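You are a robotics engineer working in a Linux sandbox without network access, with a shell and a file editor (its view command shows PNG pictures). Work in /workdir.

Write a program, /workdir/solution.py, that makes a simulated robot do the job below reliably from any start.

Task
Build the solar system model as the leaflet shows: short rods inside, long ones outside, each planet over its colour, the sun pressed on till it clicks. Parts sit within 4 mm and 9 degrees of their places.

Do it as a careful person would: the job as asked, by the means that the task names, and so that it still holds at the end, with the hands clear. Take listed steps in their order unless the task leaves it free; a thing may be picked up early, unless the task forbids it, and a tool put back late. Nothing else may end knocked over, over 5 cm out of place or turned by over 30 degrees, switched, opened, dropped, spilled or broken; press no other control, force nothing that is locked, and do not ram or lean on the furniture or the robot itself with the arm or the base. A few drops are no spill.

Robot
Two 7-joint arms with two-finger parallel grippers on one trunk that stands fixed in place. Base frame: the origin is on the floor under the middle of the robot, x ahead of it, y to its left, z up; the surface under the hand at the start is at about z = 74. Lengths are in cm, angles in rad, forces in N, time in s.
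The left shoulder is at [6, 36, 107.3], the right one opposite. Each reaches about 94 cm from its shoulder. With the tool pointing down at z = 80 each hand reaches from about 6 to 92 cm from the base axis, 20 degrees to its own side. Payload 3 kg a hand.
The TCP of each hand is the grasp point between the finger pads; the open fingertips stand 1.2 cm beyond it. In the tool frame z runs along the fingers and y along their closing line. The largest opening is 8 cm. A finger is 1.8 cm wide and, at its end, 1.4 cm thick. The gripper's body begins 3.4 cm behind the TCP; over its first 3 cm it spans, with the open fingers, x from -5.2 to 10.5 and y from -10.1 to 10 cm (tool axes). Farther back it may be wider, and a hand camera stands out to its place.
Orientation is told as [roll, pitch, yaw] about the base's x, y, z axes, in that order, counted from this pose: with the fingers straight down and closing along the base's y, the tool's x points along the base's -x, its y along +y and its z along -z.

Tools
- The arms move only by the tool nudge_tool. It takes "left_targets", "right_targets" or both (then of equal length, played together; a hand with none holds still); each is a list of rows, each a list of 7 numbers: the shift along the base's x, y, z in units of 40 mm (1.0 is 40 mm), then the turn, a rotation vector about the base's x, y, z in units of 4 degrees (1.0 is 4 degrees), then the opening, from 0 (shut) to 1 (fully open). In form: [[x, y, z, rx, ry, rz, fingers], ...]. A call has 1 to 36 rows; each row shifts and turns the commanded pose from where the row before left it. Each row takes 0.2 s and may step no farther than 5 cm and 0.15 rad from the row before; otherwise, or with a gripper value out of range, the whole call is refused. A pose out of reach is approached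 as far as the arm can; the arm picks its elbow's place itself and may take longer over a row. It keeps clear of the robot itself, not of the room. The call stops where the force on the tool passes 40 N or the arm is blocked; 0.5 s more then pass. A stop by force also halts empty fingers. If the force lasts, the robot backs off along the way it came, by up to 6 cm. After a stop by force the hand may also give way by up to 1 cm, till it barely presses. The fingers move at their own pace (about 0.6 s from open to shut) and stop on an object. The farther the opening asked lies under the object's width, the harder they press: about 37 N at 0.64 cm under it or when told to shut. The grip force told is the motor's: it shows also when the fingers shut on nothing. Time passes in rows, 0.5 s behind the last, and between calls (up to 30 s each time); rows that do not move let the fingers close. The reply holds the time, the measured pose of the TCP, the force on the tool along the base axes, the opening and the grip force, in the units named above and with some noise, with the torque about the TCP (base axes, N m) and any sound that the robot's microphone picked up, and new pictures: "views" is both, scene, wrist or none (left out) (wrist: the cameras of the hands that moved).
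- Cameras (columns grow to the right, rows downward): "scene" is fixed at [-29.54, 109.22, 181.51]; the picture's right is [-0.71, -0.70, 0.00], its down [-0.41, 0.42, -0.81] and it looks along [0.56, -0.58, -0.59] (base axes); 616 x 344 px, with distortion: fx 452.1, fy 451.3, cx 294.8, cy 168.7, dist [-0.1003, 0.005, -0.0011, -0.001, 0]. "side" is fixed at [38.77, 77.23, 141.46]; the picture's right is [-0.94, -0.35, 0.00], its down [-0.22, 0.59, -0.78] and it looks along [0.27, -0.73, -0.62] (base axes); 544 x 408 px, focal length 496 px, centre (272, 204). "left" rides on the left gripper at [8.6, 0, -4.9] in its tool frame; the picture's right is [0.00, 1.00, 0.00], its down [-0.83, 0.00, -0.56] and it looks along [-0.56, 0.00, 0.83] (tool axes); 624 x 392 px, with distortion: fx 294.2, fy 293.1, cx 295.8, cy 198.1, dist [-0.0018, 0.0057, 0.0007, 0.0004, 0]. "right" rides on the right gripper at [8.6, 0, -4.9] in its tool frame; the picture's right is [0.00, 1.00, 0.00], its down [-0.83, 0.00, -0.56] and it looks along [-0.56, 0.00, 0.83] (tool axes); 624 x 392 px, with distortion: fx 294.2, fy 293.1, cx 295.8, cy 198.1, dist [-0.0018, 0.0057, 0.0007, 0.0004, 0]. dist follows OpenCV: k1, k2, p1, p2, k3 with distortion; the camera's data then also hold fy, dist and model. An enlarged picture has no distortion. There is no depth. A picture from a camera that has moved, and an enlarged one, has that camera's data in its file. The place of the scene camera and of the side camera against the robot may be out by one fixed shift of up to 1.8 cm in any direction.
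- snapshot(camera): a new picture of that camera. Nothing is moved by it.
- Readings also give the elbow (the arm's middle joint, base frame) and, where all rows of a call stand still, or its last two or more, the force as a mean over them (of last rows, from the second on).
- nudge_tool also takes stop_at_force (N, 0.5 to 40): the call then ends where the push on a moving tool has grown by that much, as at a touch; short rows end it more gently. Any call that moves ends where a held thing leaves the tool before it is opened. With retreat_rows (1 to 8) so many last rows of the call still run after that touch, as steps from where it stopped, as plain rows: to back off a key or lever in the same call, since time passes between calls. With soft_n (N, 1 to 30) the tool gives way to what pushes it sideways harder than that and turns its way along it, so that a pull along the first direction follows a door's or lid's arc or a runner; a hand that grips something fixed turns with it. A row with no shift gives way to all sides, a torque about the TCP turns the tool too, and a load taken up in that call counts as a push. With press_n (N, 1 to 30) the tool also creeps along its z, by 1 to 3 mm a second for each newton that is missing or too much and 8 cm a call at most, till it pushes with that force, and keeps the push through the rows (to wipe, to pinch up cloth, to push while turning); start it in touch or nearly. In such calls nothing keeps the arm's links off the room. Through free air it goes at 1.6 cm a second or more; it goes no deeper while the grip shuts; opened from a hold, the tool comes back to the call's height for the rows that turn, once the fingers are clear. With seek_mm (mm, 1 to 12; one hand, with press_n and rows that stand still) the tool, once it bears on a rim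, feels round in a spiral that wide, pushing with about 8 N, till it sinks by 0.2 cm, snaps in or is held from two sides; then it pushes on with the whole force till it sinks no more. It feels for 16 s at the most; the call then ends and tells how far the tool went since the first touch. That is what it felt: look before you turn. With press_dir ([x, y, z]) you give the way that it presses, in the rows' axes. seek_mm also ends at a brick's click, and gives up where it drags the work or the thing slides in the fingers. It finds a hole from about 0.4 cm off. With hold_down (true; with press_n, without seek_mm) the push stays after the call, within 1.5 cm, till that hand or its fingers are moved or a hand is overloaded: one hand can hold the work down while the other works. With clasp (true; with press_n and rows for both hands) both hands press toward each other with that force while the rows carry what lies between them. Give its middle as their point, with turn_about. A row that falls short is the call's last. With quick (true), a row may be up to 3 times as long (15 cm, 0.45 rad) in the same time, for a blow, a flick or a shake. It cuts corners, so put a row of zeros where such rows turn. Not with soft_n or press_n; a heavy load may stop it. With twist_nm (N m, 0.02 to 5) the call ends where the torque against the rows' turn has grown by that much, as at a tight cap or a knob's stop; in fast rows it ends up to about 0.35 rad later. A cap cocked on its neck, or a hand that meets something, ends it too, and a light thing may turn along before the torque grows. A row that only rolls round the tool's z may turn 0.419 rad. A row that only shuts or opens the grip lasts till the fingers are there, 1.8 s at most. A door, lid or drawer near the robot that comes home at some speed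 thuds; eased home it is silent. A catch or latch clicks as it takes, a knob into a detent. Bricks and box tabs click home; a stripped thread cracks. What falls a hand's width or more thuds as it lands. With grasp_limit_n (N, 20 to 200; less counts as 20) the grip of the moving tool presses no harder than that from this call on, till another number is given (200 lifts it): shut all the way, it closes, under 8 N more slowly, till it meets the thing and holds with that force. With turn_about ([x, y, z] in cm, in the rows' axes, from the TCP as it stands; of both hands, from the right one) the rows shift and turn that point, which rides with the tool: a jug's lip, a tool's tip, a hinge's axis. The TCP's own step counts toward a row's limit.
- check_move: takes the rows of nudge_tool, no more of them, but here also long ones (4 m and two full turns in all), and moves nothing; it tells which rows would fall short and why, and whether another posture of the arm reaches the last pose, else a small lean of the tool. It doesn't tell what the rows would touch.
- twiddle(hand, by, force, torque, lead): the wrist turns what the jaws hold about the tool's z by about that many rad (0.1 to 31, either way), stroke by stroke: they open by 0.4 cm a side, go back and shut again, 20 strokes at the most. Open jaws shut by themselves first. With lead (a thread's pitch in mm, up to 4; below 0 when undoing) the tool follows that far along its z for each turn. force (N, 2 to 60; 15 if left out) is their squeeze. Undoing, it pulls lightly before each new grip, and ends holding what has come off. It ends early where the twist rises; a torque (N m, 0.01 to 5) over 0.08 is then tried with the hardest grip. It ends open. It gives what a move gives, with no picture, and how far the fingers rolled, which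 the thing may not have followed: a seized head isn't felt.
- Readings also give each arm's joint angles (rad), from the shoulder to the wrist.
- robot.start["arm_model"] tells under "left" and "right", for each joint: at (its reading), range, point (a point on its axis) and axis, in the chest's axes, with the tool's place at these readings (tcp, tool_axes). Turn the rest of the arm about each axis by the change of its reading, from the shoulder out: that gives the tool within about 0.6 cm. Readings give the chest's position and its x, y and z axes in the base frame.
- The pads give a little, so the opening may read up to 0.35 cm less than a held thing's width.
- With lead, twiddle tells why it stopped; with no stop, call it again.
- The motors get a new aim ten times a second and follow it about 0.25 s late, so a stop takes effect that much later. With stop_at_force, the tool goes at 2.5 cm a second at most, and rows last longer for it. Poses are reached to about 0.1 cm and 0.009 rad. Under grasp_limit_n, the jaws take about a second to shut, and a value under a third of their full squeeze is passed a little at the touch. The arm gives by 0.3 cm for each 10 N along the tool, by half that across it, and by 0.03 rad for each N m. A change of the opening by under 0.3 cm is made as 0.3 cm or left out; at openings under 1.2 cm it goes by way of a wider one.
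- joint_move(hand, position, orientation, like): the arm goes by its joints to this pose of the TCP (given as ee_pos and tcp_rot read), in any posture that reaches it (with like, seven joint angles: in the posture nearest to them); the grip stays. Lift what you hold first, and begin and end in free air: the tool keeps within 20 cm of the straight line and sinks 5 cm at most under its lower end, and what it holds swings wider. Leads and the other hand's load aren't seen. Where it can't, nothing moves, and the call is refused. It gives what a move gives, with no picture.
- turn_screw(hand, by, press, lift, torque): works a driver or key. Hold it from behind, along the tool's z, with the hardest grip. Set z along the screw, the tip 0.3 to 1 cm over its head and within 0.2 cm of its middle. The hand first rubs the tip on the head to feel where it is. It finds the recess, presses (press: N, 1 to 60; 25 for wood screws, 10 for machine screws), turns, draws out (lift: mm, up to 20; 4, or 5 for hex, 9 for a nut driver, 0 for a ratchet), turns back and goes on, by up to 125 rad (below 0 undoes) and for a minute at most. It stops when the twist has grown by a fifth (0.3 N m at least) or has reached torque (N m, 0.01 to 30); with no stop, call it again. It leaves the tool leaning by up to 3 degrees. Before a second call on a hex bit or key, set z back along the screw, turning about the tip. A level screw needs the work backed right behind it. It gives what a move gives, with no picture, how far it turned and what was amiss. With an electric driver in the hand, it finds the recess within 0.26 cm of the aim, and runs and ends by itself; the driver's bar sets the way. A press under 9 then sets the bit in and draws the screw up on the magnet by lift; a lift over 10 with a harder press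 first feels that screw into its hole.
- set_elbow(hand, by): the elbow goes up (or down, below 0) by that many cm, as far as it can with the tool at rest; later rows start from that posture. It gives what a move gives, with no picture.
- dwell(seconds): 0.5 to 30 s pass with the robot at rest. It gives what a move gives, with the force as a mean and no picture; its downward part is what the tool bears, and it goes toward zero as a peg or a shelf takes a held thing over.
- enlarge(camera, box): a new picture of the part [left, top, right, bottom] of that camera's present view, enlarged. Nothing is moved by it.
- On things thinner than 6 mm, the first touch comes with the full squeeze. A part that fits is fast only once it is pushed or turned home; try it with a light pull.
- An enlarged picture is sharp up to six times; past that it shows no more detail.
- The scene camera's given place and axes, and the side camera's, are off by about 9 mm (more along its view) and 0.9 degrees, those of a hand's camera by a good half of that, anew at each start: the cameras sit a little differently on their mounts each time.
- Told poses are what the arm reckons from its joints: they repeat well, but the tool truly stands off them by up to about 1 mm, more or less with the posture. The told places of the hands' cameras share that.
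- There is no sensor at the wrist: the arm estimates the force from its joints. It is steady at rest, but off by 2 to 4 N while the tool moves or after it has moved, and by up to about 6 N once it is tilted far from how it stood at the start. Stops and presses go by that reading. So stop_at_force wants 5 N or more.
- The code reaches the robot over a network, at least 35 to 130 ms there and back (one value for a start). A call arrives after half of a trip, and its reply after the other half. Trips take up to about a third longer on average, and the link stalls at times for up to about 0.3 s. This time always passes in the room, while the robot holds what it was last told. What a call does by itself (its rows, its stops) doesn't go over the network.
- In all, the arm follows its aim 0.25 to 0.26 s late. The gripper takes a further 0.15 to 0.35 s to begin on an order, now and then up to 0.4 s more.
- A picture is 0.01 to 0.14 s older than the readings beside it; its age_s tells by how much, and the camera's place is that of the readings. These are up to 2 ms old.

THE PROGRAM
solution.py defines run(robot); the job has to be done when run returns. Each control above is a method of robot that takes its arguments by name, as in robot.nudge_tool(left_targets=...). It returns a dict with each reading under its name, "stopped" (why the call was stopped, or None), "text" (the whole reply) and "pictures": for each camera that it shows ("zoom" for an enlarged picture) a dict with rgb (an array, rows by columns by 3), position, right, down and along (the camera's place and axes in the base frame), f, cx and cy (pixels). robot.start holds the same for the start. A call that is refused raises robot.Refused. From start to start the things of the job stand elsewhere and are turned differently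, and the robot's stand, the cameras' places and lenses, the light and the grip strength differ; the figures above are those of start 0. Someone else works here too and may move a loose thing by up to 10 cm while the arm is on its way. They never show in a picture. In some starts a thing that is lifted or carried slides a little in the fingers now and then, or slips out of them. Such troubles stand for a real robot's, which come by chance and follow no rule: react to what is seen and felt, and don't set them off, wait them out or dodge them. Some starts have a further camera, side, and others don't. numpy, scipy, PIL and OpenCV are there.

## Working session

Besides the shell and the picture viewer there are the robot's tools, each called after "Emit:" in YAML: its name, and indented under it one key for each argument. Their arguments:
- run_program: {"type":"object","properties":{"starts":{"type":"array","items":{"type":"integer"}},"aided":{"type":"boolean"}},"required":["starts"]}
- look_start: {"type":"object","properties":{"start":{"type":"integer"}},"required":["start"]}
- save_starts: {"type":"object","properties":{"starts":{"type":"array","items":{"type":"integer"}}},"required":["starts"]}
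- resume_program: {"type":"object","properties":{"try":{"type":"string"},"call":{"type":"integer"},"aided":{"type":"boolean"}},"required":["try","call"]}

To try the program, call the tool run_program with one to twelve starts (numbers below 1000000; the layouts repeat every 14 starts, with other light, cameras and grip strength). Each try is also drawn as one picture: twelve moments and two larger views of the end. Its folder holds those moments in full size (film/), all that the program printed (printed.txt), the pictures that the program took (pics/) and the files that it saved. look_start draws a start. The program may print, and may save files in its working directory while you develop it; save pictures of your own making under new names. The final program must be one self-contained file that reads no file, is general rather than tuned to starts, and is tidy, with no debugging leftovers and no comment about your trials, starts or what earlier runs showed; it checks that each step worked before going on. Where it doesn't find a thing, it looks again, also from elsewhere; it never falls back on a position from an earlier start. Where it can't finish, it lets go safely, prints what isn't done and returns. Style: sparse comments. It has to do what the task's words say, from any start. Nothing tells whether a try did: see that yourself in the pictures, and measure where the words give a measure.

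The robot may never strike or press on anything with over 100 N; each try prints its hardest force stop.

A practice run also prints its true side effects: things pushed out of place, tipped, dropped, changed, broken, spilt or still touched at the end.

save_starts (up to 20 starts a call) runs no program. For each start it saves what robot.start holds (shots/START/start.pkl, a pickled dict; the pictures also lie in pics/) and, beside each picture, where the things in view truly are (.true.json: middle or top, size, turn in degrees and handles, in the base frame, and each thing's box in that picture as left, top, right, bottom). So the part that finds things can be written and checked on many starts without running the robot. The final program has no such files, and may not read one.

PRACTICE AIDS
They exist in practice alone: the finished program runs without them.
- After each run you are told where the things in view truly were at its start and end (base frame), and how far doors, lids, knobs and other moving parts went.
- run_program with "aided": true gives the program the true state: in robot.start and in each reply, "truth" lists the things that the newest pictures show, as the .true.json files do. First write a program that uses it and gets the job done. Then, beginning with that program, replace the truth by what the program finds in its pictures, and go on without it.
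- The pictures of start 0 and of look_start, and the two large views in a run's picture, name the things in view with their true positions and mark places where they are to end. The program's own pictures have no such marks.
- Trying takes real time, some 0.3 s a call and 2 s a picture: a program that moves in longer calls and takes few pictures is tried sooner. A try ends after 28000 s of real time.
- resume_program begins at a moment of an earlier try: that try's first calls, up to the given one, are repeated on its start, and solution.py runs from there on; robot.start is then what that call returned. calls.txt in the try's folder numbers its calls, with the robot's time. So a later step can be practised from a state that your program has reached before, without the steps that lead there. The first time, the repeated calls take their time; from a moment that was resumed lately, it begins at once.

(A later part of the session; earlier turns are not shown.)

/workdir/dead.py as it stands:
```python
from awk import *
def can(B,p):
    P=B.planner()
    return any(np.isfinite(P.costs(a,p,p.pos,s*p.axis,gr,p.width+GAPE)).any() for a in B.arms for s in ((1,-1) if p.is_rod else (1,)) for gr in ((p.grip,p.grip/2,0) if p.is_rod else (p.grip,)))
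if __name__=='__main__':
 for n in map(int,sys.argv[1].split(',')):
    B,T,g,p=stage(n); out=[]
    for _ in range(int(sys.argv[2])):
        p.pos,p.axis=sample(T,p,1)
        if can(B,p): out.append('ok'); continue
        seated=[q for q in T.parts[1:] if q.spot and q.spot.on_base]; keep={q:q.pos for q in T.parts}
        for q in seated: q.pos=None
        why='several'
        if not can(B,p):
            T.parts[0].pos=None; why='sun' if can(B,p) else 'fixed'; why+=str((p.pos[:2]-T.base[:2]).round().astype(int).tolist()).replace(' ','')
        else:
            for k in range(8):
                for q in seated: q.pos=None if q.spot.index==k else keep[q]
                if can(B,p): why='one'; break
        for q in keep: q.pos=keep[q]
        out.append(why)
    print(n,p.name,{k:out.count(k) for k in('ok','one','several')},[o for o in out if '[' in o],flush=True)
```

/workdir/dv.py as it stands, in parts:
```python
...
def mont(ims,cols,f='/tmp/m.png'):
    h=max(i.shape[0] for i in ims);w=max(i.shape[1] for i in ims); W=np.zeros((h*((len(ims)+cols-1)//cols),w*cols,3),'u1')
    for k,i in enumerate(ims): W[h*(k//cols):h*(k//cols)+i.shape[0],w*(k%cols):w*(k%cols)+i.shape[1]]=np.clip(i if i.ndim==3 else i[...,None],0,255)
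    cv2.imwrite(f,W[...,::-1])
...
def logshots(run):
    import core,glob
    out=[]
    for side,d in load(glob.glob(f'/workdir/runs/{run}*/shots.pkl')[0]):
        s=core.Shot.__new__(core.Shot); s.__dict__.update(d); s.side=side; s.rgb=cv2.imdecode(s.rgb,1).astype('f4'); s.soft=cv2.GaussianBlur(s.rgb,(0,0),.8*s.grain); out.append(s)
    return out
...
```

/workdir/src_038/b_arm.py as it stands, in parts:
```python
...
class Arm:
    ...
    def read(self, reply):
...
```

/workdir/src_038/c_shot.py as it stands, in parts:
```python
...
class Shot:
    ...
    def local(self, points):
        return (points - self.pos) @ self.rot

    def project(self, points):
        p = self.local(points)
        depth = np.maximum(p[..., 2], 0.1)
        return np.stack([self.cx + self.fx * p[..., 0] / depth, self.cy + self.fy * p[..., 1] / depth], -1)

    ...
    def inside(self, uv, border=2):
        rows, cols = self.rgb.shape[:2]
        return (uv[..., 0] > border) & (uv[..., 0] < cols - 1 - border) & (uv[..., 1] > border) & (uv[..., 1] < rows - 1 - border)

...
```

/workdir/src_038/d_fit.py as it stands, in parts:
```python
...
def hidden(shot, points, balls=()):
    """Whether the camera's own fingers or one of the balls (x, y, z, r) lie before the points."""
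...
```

View /tmp/m.png

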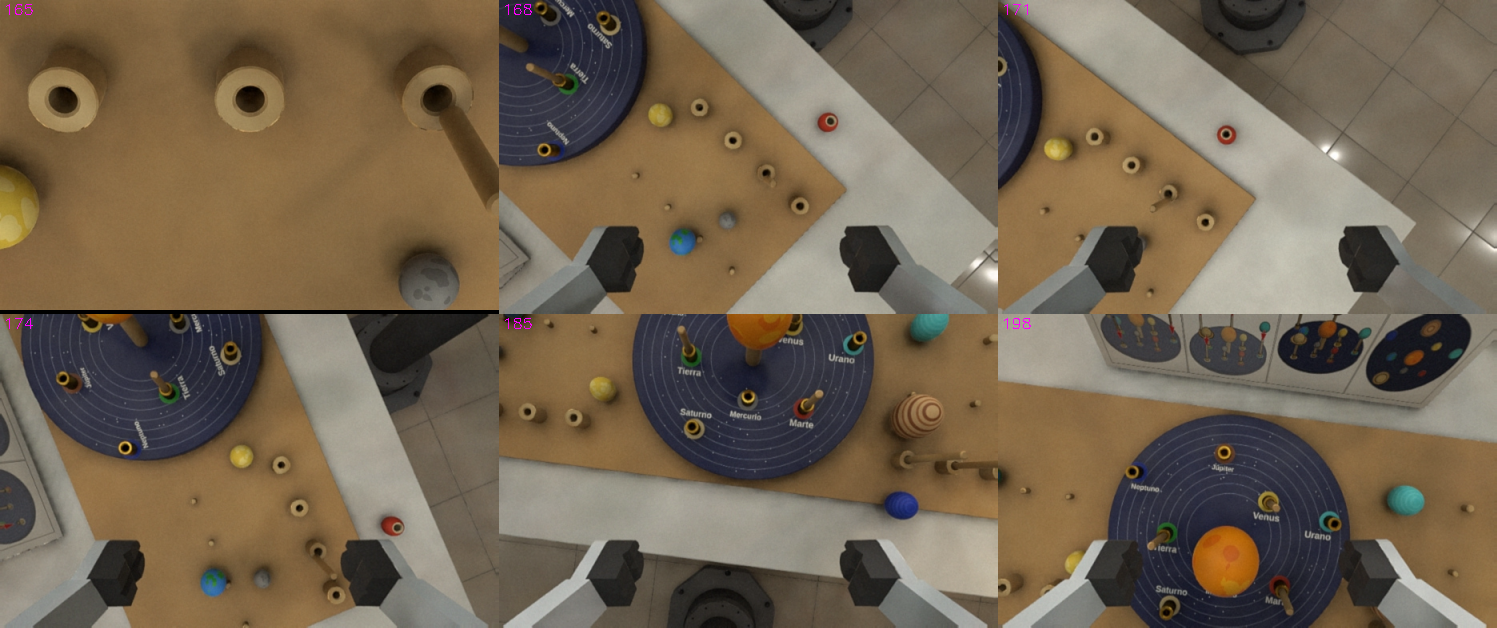

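```bash
cd /workdir; cat > /tmp/v.py <<'E'
import dv,core,numpy as np,cv2
S=dv.logshots('038_start91')
ims=[]
P=np.array([69.5,35,76.])
for s in S:
    if 160<s.n<330 and s.side=='left':
        uv=s.project(P)
        if s.inside(uv,40) and not core.hidden(s,P[None])[0]:
            r=int(s.fx*5.5/s.local(P)[2]); u,v=uv.astype(int)
            c=cv2.getRectSubPix(s.rgb,(2*r,2*r),(float(u),float(v))); c=cv2.resize(c,(300,300),interpolation=cv2.INTER_CUBIC)*1.4
            cv2.putText(c,f'{s.n} {np.round(s.pos)}',(3,14),0,.45,(255,0,255),1); ims.append(c)
dv.mont(ims[:10],5)
E
PYTHONPATH=. python3 /tmp/v.py
```

```text
Traceback (most recent call last):
  File "/tmp/v.py", line 1, in <module>
    import dv,core,numpy as np,cv2
  File "/workdir/dv.py", line 1, in <module>
    import numpy as np, pickle, cv2
ModuleNotFoundError: No module named 'cv2'
```

View /tmp/m.png

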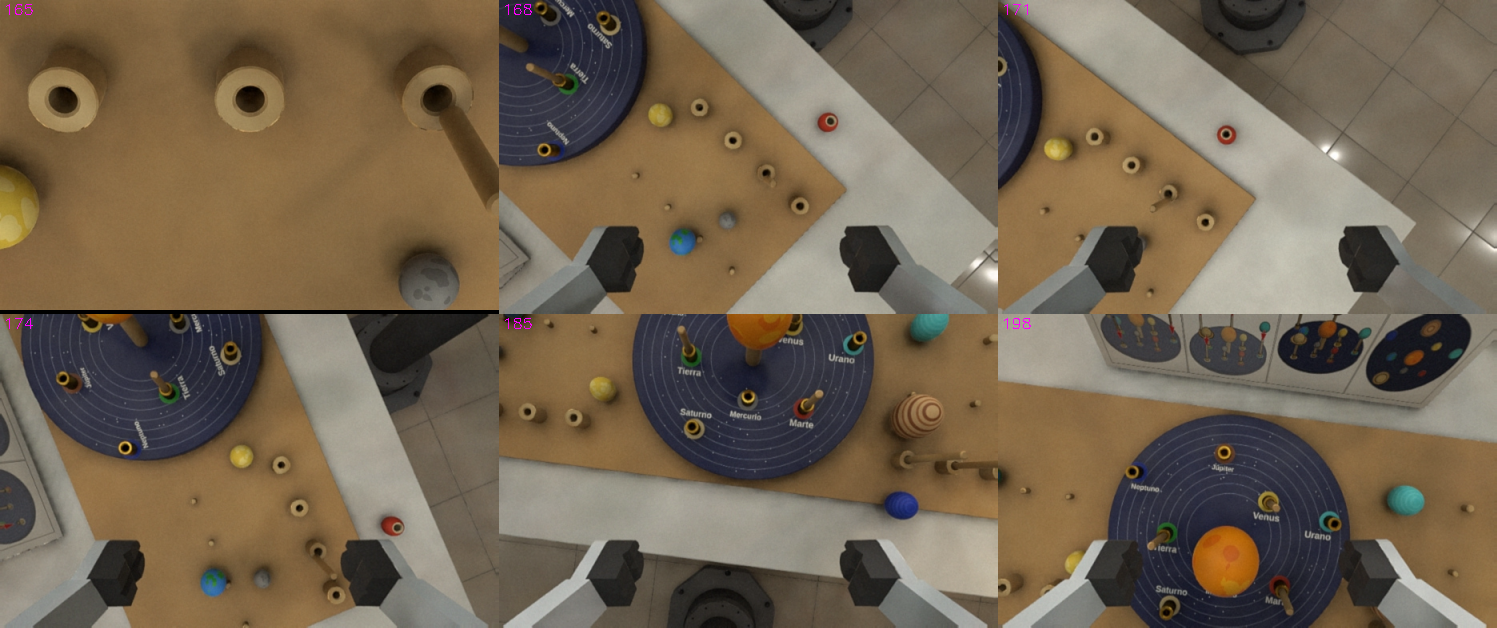

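```bash
cd /workdir; python3 -c "exec(open('/tmp/v.py').read())"
```

```text
(no output)
```

View /tmp/m.png

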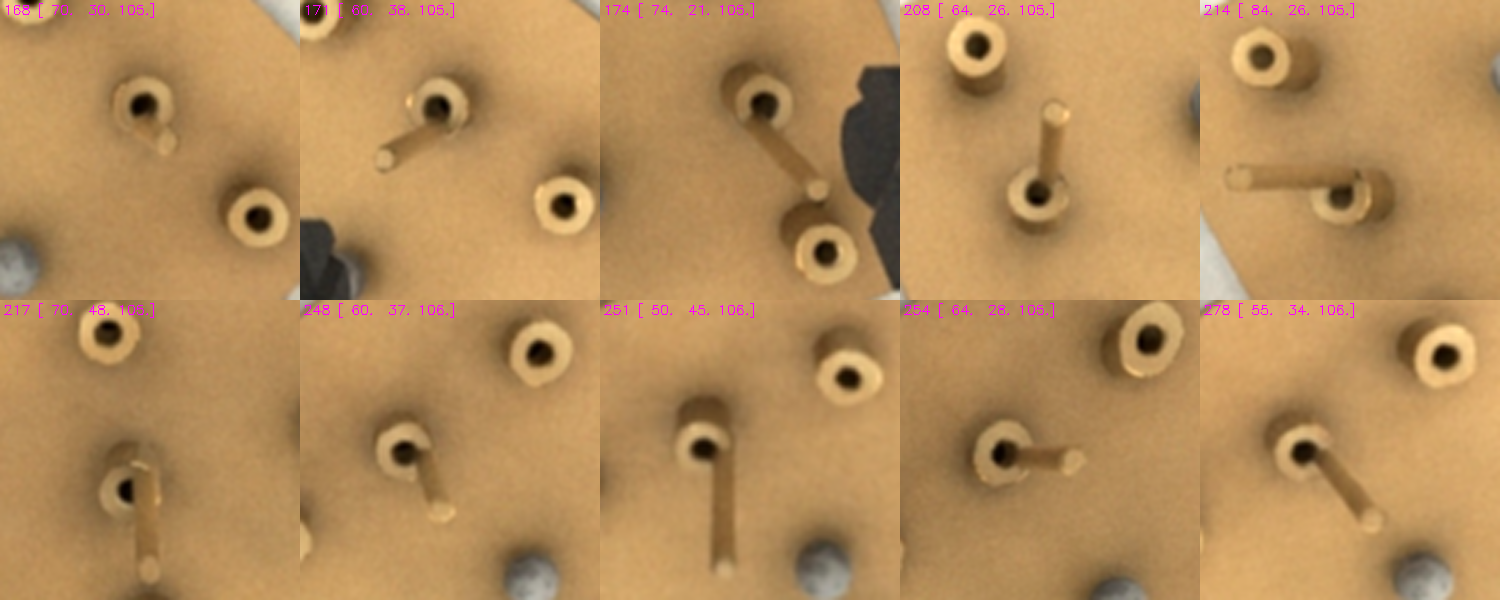

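```bash
cd /workdir; grep -n "" runs/038_start88/log.txt | awk -F'#' '{split($2,a,"]"); if (a[1]>=325 && a[1]<=580) print}' | grep "PLAN\|PRINT\|call\|BLOCK\|SEARCH\|examine" | cut -c1-180 | cut -d: -f2-; cat mc.py mc2.py
```

```text
[596s #326]     call left [73.16, 3.94, 81.89] [-1.1, 0.7, 2.3] 2.36 
[600s #330] PLAN a long rod [68.62, -9.54, 79.01] tilt 0 left socket 7 [84.86, 23.14, 77.81] -98/25 -75/25 early 0.15 cost 4.5
[631s #343]     call left [85.0, 23.21, 88.31] [-1.3, 2.1, 4.2] 0.71 stopped in row 3 (left hand): the force on the tool changed by as much as was as
[633s #344] PRINT the left hand fell short; trying again
[650s #351]   examine [-2.24, 0.0, 5.3] [0.42, -0.0, -0.91] True
[656s #354] PLAN a long rod [69.11, 5.58, 90.47] tilt 5 left socket 7 [84.86, 23.14, 77.81] 0/20 22/25 early 0.15 cost 2.2
[666s #360]     call left [84.72, 23.1, 88.3] [-1.7, 1.4, 4.7] 0.71 stopped in row 8 (left hand): the force on the tool changed by as much as was as
[673s #365]     call left [84.91, 23.13, 88.3] [-1.7, 1.2, 2.7] 0.71 stopped in row 8 (left hand): the force on the tool changed by as much as was as
[680s #370]     call left [84.71, 23.38, 88.31] [-1.8, 3.0, 4.0] 0.71 stopped in row 8 (left hand): the force on the tool changed by as much as was as
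[685s #373]     call left [84.55, 23.1, 88.32] [-1.9, 2.2, 3.4] 0.71 stopped in row 8 (left hand): the force on the tool changed by as much as was as
[691s #377]     call left [84.71, 23.04, 88.31] [-1.0, 2.3, 4.0] 0.71 stopped in row 8 (left hand): the force on the tool changed by as much as was as
[698s #382]     call left [85.11, 23.08, 88.27] [-1.2, 1.8, 4.2] 0.71 stopped in row 7 (left hand): the force on the tool changed by as much as was as
[704s #387]     call left [84.89, 23.36, 88.31] [-1.9, 1.3, 3.7] 0.71 stopped in row 8 (left hand): the force on the tool changed by as much as was as
[709s #390]     call left [84.62, 23.43, 88.27] [-2.4, 2.5, 4.1] 0.71 stopped in row 7 (left hand): the force on the tool changed by as much as was as
[715s #393]     call left [84.31, 23.34, 86.6] [-1.5, 1.0, 1.8] 0.71 
[718s #396] PRINT a long rod is not where it was; trying again
[736s #407]   SEARCH a long rod [83.34, 30.21, 74.91] [1.0, -0.0, 0.0]
[736s #407]   BLOCKER of a long rod ('Mercury', '[84.86, 23.2, 78.76]')
[748s #410]   BLOCKER of Mercury None
[748s #410]   BLOCKER of a long rod ('Earth', '[77.85, 18.57, 81.41]')
[748s #411] PLAN Earth [77.85, 18.57, 81.41] tilt 0 left flat None [66.04, -2.52, 74.51] -120/10 -135/10 early 0.00 cost 12.8
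[785s #424]     call left [66.13, -2.46, 76.42] [-0.9, 1.2, 1.5] 3.01 
[788s #427] PLAN a long rod [83.34, 30.21, 74.91] tilt 90 left flat None [66.04, 24.48, 74.51] -180/-30 -75/60 early 0.00 cost 24.0
[826s #439]     call left [65.68, 25.6, 79.22] [0.8, 2.0, 1.9] 0.65 
[856s #451] PLAN Earth [66.02, -2.62, 75.91] tilt 0 left rod 2 [77.87, 18.55, 81.81] -135/10 -120/10 early 0.15 cost 4.8
[893s #468]     call left [77.91, 18.62, 81.9] [-1.4, 1.1, 0.8] 2.98 
[900s #475] PLAN a long rod [66.02, 24.59, 79.01] tilt 0 left socket 7 [84.86, 23.14, 77.81] 38/15 30/15 early 0.15 cost 4.2
[923s #487]     call left [84.93, 23.02, 88.32] [-2.3, 1.9, 5.0] 0.68 stopped in row 3 (left hand): the force on the tool changed by as much as was as
[925s #488] PRINT the left hand fell short; trying again
[934s #493]   examine [-0.98, -0.01, 3.73] [0.28, 0.0, -0.96] True
[941s #496] PLAN a long rod [69.83, 5.56, 92.36] tilt 3 left socket 7 [84.86, 23.14, 77.81] -0/20 61/16 early 0.15 cost 3.8
[947s #500]     call left [84.98, 22.99, 88.31] [-2.9, 1.7, 6.0] 0.71 stopped in row 2 (left hand): the force on the tool changed by as much as was as
[948s #501] PRINT the left hand fell short; trying again
[958s #506]   examine [-0.96, -0.01, 3.84] [0.28, 0.0, -0.96] True
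[964s #509] PLAN a long rod [69.69, 5.5, 92.24] tilt 3 left socket 7 [84.86, 23.14, 77.81] 0/20 1/16 early 0.15 cost 5.8
[970s #513]     call left [84.99, 23.16, 88.37] [-2.2, 0.9, 4.4] 0.71 stopped in row 3 (left hand): the force on the tool changed by as much as was as
[972s #514] PRINT the left hand fell short; trying again
[982s #519]   examine [-1.14, -0.01, 3.74] [0.32, 0.0, -0.95] True
[988s #522] PLAN a long rod [69.64, 5.54, 92.27] tilt 1 left socket 7 [84.86, 23.14, 77.81] -0/20 -29/19 early 0.15 cost 7.5
[994s #526]     call left [85.07, 23.21, 88.36] [-1.4, 1.6, 3.9] 0.71 stopped in row 3 (left hand): the force on the tool changed by as much as was as
[996s #527] PRINT the left hand fell short; trying again
[1006s #532]   examine [-1.51, -0.01, 4.27] [0.38, 0.0, -0.92] True
[1012s #535] PLAN a long rod [69.44, 5.48, 91.61] tilt 2 left socket 7 [84.86, 23.14, 77.81] 0/20 31/22 early 0.15 cost 14.1
[1018s #539]     call left [84.74, 22.98, 88.35] [-2.6, 1.7, 4.3] 0.71 stopped in row 4 (left hand): the force on the tool changed by as much as was as
[1020s #540] PRINT the left hand fell short; trying again
[1029s #545]   examine [-1.96, -0.01, 4.3] [0.39, 0.0, -0.92] True
[1032s #547]     call right [67.44, -28.48, 103.28] [-2.5, 0.1, 0.4] 8.0 heard: thud | stopped in row 5 (left hand): the held thing left the tool; the co
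[1032s #547] PRINT the right hand fell short; trying again
[1037s #550] PLAN a long rod [69.03, 5.48, 91.47] tilt 3 left socket 7 [84.86, 23.14, 77.81] -0/20 61/23 early 0.15 cost 15.8
[1041s #552] PRINT a long rod slipped from the fingers; trying again
[1079s #574]   SEARCH a long rod [69.37, 5.52, 80.81] [0.0, 0.0, 1.0]
[1079s #575] PLAN a long rod [69.37, 5.52, 80.81] tilt 0 left socket 4 [88.49, 12.74, 77.81] 0/20 -23/20 early 0.15 cost 4.2
from dead import *
import pickle,collections
STATES=[sorted(glob.glob(f'/workdir/runs/033_start{s}/state*.pkl'),key=lambda f:int(f.split('state')[1][:-4]))[0] for s in (41,42,43,44,45,47,48,49,50)]
def case(seed):
    r=np.random.default_rng(seed); B=S._load(None,STATES[r.integers(9)]); T=B.table; n=r.integers(17)
    steps=B.leaflet()
    def pick(g,c): return min((p for p in c if p.spot not in B.done),key=lambda p:dist(p.pos,g.top))
    for g,c in steps[:n]:
        p=pick(g,c); p.pos,p.axis,p.spot=g.seat(p),UP,g; B.done.append(g)
    g,c=steps[n]; p=pick(g,c); p.spot=None; a=p.pos[:2].copy(); f=r.uniform(.05,1) if r.random()<.5 else 0
    for _ in range(300):
        xy=a+f*(g.top[:2]-a)+r.normal(size=2)*(2.5 if p.is_rod else 4.5)
        if xy[0]<53: continue
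        h=T.ground(xy)
        if p.is_rod and r.random()<.3: pos,ax=np.r_[xy,h+p.drop],UP
        elif p.is_rod: pos,ax=np.r_[xy,h+ROD_R],LEVEL_WAYS[r.integers(72)]
        elif r.random()<.3: pos,ax=np.r_[xy,h+p.drop],UP
        else: t=np.radians(r.uniform(128,170)); pos,ax=np.r_[xy,h+p.radius],np.sin(t)*ring(72)[r.integers(72)]+np.cos(t)*UP
        own=p.balls(pos,ax); b=T.balls(p)
        if (dist(own[:,None,:3],b[:,:3])-own[:,3:]-b[:,3]).min()<-.05: continue
        if h<T.base[2] and (dist(own[:,:2],T.base[:2])-own[:,3]).min()<15: continue
        p.pos,p.axis,p.true_axis=pos,ax,p.is_rod or ax[2]==1
        return B,T,g,p,n
    return case(seed+100000)
if __name__=='__main__':
    a,b=map(int,sys.argv[1:3]); C=collections.Counter()
    for seed in range(a,b):
        B,T,g,p,n=case(seed); plate=dist(p.pos[:2],T.base[:2])<15; C['n']+=1; C['plate']+=plate
        if can(B,p): continue
        seated=[q for q in T.parts[1:] if q.pos is not None and q is not p]; keep={q:q.pos for q in T.parts}
        for q in seated: q.pos=None
        why='fixed'
        if can(B,p):
            why='several'
            for k in seated:
                for q in seated: q.pos=None if q is k or q.spot and k.spot and q.spot.on_base and q.spot.index==k.spot.index else keep[q]
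                if dist(keep[k],p.pos)<16 and can(B,p): why='one:'+k.name+('@base' if k.spot and k.spot.on_base else ''); break
        print(seed,n,p.name,round(p.tilt),'plate' if plate else 'table',(p.pos[:2]-T.base[:2]).round(1),why,flush=True)
    print(C)
from mc import *
def sim(seed):
    B,T,g,p,n=case(seed); B.steps=B.leaflet(); log=[]; p.inspected=True
    for q in T.parts: q.inspected=True
    B.inspect=lambda q:setattr(q,'inspected',True)
    def move(plans):
        pl=min(plans,key=lambda m:m.cost); q=pl.part; B.reopen(q.spot)
        ax=pl.leave@(pl.axis@pl.take); q.pos=pl.spot.seat(q); q.true_axis=not pl.spot.nests(q); q.axis=pl.spot.axis if q.true_axis else ax
        q.spot=pl.spot if pl.spot.kind!='flat' else None
        log.append(f"{q.name.replace('a ','')[:5]}>{pl.spot.kind[:4]}{'_' if pl.spot.axis[2]==0 else ''}:{pl.cost:.0f}"+(str((pl.spot.top[:2]-T.base[:2]).round().astype(int).tolist()).replace(" ","") if pl.spot.kind=="flat" else ""))
        if pl.spot is g and all(s in B.done for s in was): raise StopIteration
    B.robot=type('R',(),{'Refused':KeyError}); B.move=move; B.clicked=True; was=list(B.done); t=time.time()
    S.print=lambda *a:(log.append(a[0][:22]),(_ for _ in ()).throw(KeyboardInterrupt))
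    try: B.build(); r='FAIL'
    except StopIteration: r='ok'
    except KeyboardInterrupt: r='FAIL'
    print(seed,r,f'{time.time()-t:.0f}s',' '.join(log),flush=True)
if __name__=='__main__':
    for s in sys.argv[1].split(','): sim(int(s))
```

```bash
cd /workdir; ls; wc -l src/*; cat src/a_head.py src/g_find.py
```

```text
awk.py
core.py
dead.py
dv.py
ed.py
fit0.py
h_tmp.py
kin.py
lg.py
lib0.py
loose_test.py
mc.py
mc2.py
mc3.py
mk.py
mont.py
pics
runs
shots
solution.py
src
src_028
src_034
src_038
start0
study.py
study2.py
t_drop.py
t_j.py
t_jup.py
t_lean.py
t_log.py
t_rod.py
t_survey.py
t_tip.py
tab.py
   121 src/a_head.py
   213 src/b_arm.py
    69 src/c_shot.py
   167 src/d_fit.py
    68 src/e_base.py
   205 src/f_parts.py
   144 src/g_find.py
   139 src/h_close.py
   209 src/i_plan.py
   739 src/j_build.py
  2074 total
"""Builds the solar system model in the leaflet's order: sun, short rods, inner planets, long rods, outer planets."""
from collections import Counter
from contextlib import suppress
from dataclasses import dataclass, field, replace

import cv2
import numpy as np
from scipy.optimize import least_squares
from scipy.spatial.transform import Rotation

UP = np.array([0.0, 0.0, 1.0])

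TABLE_Z = 74.0

# The kit, in cm. Heights on the base count from its printed plate.
BASE_R, BASE_H, MAT_H = 15.0, 1.8, 0.6
ORBITS = np.array([5.2, 6.4, 7.6, 8.8, 10.1, 11.3, 12.5, 13.7])
SOCKET_TURNS = np.radians(180 + 137.5 * np.arange(8))
SOCKET_H, SOCKET_R, SPOT_R = 1.5, 0.78, 1.27
POST_H, POST_R, PIN_H = 5.5, 0.9, 2.0
ROD_R, SHORT, LONG = 0.4, 5.5, 9.0
# How far a rod can lean in its socket, in rad.
ROD_PLAY = 0.052
HOLDER_H, HOLDER_R, RIM_R = 2.0, 1.1, 0.55
PEG_H, PEG_R = 0.6, 0.42
RING_R, RING_DROP = 2.9, 0.55

# The middle of the grooves in the finger pads, in the tool frame.
POCKET = np.array([0.0, 0.0, 0.33])
# How much wider than a part the fingers open to take it and to let it go.
GAPE, LOOSE = 0.9, 0.6
# How far off a thing is out of a hand's way.
HAND_ROOM = 14.0


class Trouble(Exception):
    """A step did not work."""


def unit(v):
    v = np.asarray(v, float)
    return v / np.maximum(np.linalg.norm(v, axis=-1, keepdims=True), 1e-9)


def dist(a, b=0.0):
    return np.linalg.norm(np.asarray(a, float) - b, axis=-1)


def angle(a, b):
    return np.degrees(np.arccos(np.clip((unit(a) * unit(b)).sum(-1), -1, 1)))


def turn(vec):
    return Rotation.from_rotvec(vec).as_matrix()


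def turn_of(matrix):
    return Rotation.from_matrix(matrix).as_rotvec()


def about(axis, a):
    """Rotation matrices about the x, y or z axis (0, 1, 2) for an array of angles."""
    a = np.asarray(a, float)
    i, j = (axis + 1) % 3, (axis + 2) % 3
    m = np.zeros(a.shape + (3, 3))
    m[..., axis, axis] = 1
    m[..., i, i] = m[..., j, j] = np.cos(a)
    m[..., j, i] = np.sin(a)
    m[..., i, j] = -np.sin(a)
    return m


def swing(a, b):
    """The shortest turn from direction a to direction b, as a rotation vector."""
    axis = np.cross(a, b)
    if dist(axis) < 1e-6:
        axis = across(a)[0]
    return unit(axis) * np.radians(angle(a, b))


def across(v):
    """Two unit vectors square to v and to each other."""
    v = unit(v)
    a = unit(np.cross(v, np.where(np.abs(v[..., 2:]) < 0.9, UP, [1.0, 0, 0])))
    return a, np.cross(v, a)


def attitude(heading, lean):
    """Tool axes with the camera on the side of heading and the fingers leaning that way (degrees)."""
    return about(2, np.radians(heading)) @ about(1, -np.radians(lean)) @ np.diag([1.0, -1, -1])


def ring(n):
    a = np.arange(n) * 2 * np.pi / n
    return np.stack([np.cos(a), np.sin(a), 0 * a], -1)


def globe(n):
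    """Evenly spread directions."""
    z, a = np.linspace(1, -1, n), np.arange(n) * np.pi * (3 - np.sqrt(5))
    return np.c_[np.sqrt(1 - z * z) * np.cos(a), np.sqrt(1 - z * z) * np.sin(a), z]


def around(axes, n):
    """For each axis, n directions square to it."""
    a, b = (v[..., None, :] for v in across(axes))
    return ring(n)[:, :1] * a + ring(n)[:, 1:2] * b


def span_of(half, step):
    return np.arange(-int(half / step + 1e-6), int(half / step + 1e-6) + 1) * step


def grid(*axes):
    return np.stack(np.meshgrid(*axes, indexing="ij"), -1).reshape(-1, len(axes))


def chain(a, b, radius):
    """Balls (x, y, z, r) that fill a bar from a to b."""
    points = np.linspace(a, b, int(dist(a, b) / (1.2 * radius)) + 2)
    return np.c_[points, np.full(len(points), radius)]


# ---------------------------------------------------------------- finding things on the table

def tint_match(shot, part, centres):
    """From 0 to 1. The worse half of the face does not count on a small ball, since its hole may show."""
    disc = 0.82 * np.sqrt(np.linspace(0.02, 1, 32))[:, None] * ring(32)[np.arange(32) * 13 % 32, :2]
    face = disc @ np.stack(across(centres - shot.pos), 1)
    colours = shot.colours(centres[:, None] + part.radius * face)

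    def misfit(rgb):
        off = tint_of(rgb) - shot.mat - part.tint
        return (dist(off[..., :2]) / (0.05 + 0.16 * dist(part.tint[:2]))) ** 2 + (off[..., 2] / 0.35) ** 2

    best = misfit(colours.mean(1))
    if part.radius < 1.8:
        best = np.minimum(best, np.sort(misfit(colours), 1)[:, :16].mean(1) + 0.5)
    return np.exp(-0.25 * best)


def ball_score(shot, part, centres):
    rim = tint_of(shot.colours(centres[:, None] + 0.75 * part.radius * ring(3)))[..., :2] - shot.mat[:2]
    likely = dist(rim, part.tint[:2]).min(1) < 0.15 + 0.4 * dist(part.tint[:2])
    score = np.zeros(len(centres))
    if likely.any():
        score[likely] = tint_match(shot, part, centres[likely])
    likely = score > 0.3
    if likely.any():
        score[likely] *= agreement(shot, [ball_outline(shot, centres[likely], part.radius, 20)])
    return score * likely


def woody(shot, points):
    return np.exp(-(dist(tint_of(shot.colours(points).mean(-2))[..., :2], shot.mat[:2]) / 0.2) ** 4)


def holder_score(shot, feet):
    return agreement(shot, holder_outline(feet, 14)) * woody(shot, feet[:, None] + HOLDER_H * UP + 0.8 * ring(6))


def peg_score(table, shot, feet):
    """A peg's top is lighter than the mat all round it."""
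    grey, top = np.log(np.maximum(shot.soft.sum(-1), 0) + 30), feet + PEG_H * UP
    clear, rim = uncovered(shot, table.balls()[len(table.pegs):] + [0, 0, 0, 0.1]), top[:, None] + 0.6 * ring(12)
    glint = shot.colours(top[:, None] + 0.15 * ring(3), grey).mean(1, keepdims=True) - shot.colours(rim, grey)
    glint = np.percentile(np.where(shot.colours(rim, clear) > 0.5, glint, 0.15), 20, axis=1)
    return np.clip(glint / 0.12, 0, 1) * shot.colours(top, clear) * woody(shot, top[:, None])


def find_pegs(table, shots, allowed, count):
    on_mat = np.isclose(table.ground(table.cells), table.level + MAT_H)
    for score, foot in peaks(table, shots, 0, lambda s, c: peg_score(table, s, c), allowed & on_mat, count):
        if score > 0.45:
            table.add_peg(foot)


def peaks(table, shots, height, score, allowed, count=1, apart=2.0):
    """The best places on the table for score(shot, points), as a mean over the pictures that show them."""
    points = np.c_[table.cells, table.ground(table.cells) + height]
    total, weight = np.zeros(len(points)), np.full(len(points), 0.12)
    for shot in shots:
        steep = -unit(points - shot.pos)[:, 2]
        index = np.flatnonzero(allowed & (steep > 0.7) & shot.inside(shot.project(points), 10))
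        index = index[~hidden(shot, points[index])]
        if len(index):
            value = np.zeros(len(points), np.float32)
            value[index] = score(shot, points[index])
            total[index] += steep[index] ** 3 * cv2.dilate(value.reshape(table.shape), np.ones((3, 3))).ravel()[index]
            weight[index] += steep[index] ** 3
    total = cv2.GaussianBlur((total / weight).reshape(table.shape), (0, 0), 0.7).ravel()
    found = []
    for _ in range(count):
        best = total.argmax()
        found.append((total[best], points[best]))
        total = total * (dist(table.cells, table.cells[best]) > apart)
    return found


def measure_holder(shot, foot):
    feet = foot + grid(span_of(0.7, 0.04), span_of(0.7, 0.04), [0])
    score = agreement(shot, holder_outline(feet))
    return feet[score.argmax()], score.max()


def standing_rod(shot, foot):
    """The length of the rod that stands at foot, or 0."""
    feet = foot + grid(span_of(0.3, 0.05), span_of(0.3, 0.05), [0])
    short, long = (rod_score(shot, feet, UP, length - 3.0, length).max() for length in (SHORT, LONG))
    return 0 if max(short, long) < 0.4 else LONG if long > 0.75 * short else SHORT


def uncovered(shot, balls):
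    """A mask of the picture that is 0 where one of the balls shows."""
    clear = np.ones(shot.rgb.shape[:2], np.float32)
    for ball in balls[shot.local(balls[:, :3])[:, 2] > 3]:
        cv2.fillConvexPoly(clear, shot.project(ball_outline(shot, ball[:3], ball[3], 20).points).astype(np.int32), 0)
    return clear


def bar_score(shot, clear, middles, steps, ways):
    """For each middle, level way and step along it: whether a wooden bar stands out from both sides, and whether that shows."""
    warm, tint, ridges, shown = shot.soft[..., 0] - shot.soft[..., 2], tint_of(shot.soft), [], []
    wooden = (tint[..., 0] - tint[..., 1] > 0.5 * (shot.mat[0] - shot.mat[1])).astype(np.float32)
    for way in ways:
        points, side = middles[:, None] + steps[:, None] * way, 0.6 * np.cross(UP, way)
        bar, a, b = (shot.colours(points + k * side, warm) for k in (0, 1, -1))
        ridges.append(np.clip((bar - np.maximum(a, b)) / (0.15 * np.abs(bar) + 5), -0.5, shot.colours(points, wooden)))
        shown.append(shot.colours(points, clear))
    return np.stack(ridges, 1) * np.stack(shown, 1), np.stack(shown, 1)


def lying_score(table, shot, part, middles):
    """For each middle and each of LEVEL_WAYS, how well a rod that ends there on both sides shows."""
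    clear = uncovered(shot, table.balls(part) + [0, 0, 0, 0.3])
    score = np.zeros((len(middles), len(LEVEL_WAYS)), np.float32)
    likely = bar_score(shot, clear, middles, span_of(1.6, 0.8), LEVEL_WAYS[::4])[0].mean(-1).max(1) > 0.35
    if likely.any():
        steps = np.r_[np.linspace(0.25 - part.drop, part.drop - 0.25, 12), part.drop + 0.4, -part.drop - 0.4]
        bars, shown = bar_score(shot, clear, middles[likely], steps, LEVEL_WAYS)
        score[likely] = bars[..., :-2].sum(-1) / (0.7 * shown[..., :-2].sum(-1) + 3.6) - 0.4 * np.maximum(bars[..., -2:], 0).sum(-1)
    # The strip of mat along the base's wall looks like a rod, too.
    out = (middles - table.base[:3]) * [1, 1, 0]
    return score * ((np.abs(dist(out) - BASE_R - 0.2)[:, None] > 1.5) | (np.abs(unit(out) @ LEVEL_WAYS.T) > 0.4))


def loose_poses(table, shot, part):
    """Where the part may be in this picture, as (score, middle, axis), the likeliest first."""
    known, free = table.balls(part) * [1, 1, 1, 1.1], table.unclaimed(0.6 * part.radius, part)

    def best(height, score):
        return peaks(table, [shot], height, lambda s, c: score(c) * ~hidden(s, c, known), free, 2, part.drop + 1)

    if part.is_rod:
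        lying = peaks(table, [shot], ROD_R, lambda s, c: lying_score(table, s, part, c).max(1), np.ones_like(free), 2, part.drop + 1)
        found = []
        for score, pos in lying:
            by_way = lying_score(table, shot, part, pos + grid(*[span_of(0.2, 0.1)] * 2, [0])).max(0)
            found.append((score, pos, LEVEL_WAYS[sum(np.roll(by_way, k) for k in range(-4, 5)).argmax()]))
        found += [(score, pos, UP) for score, pos in
                  best(part.drop, lambda c: woody(shot, c[:, None]) * rod_score(shot, c - part.drop * UP, UP, 0, 2 * part.drop))]
    else:
        found = [(score - 0.05 * over, pos, UP) for over in (0.05, 1.8)
                 for score, pos in best(part.drop + over, lambda c: ball_score(shot, part, c))]
    return sorted((f for f in found if f[0] > 0.35), key=lambda f: -f[0])
```

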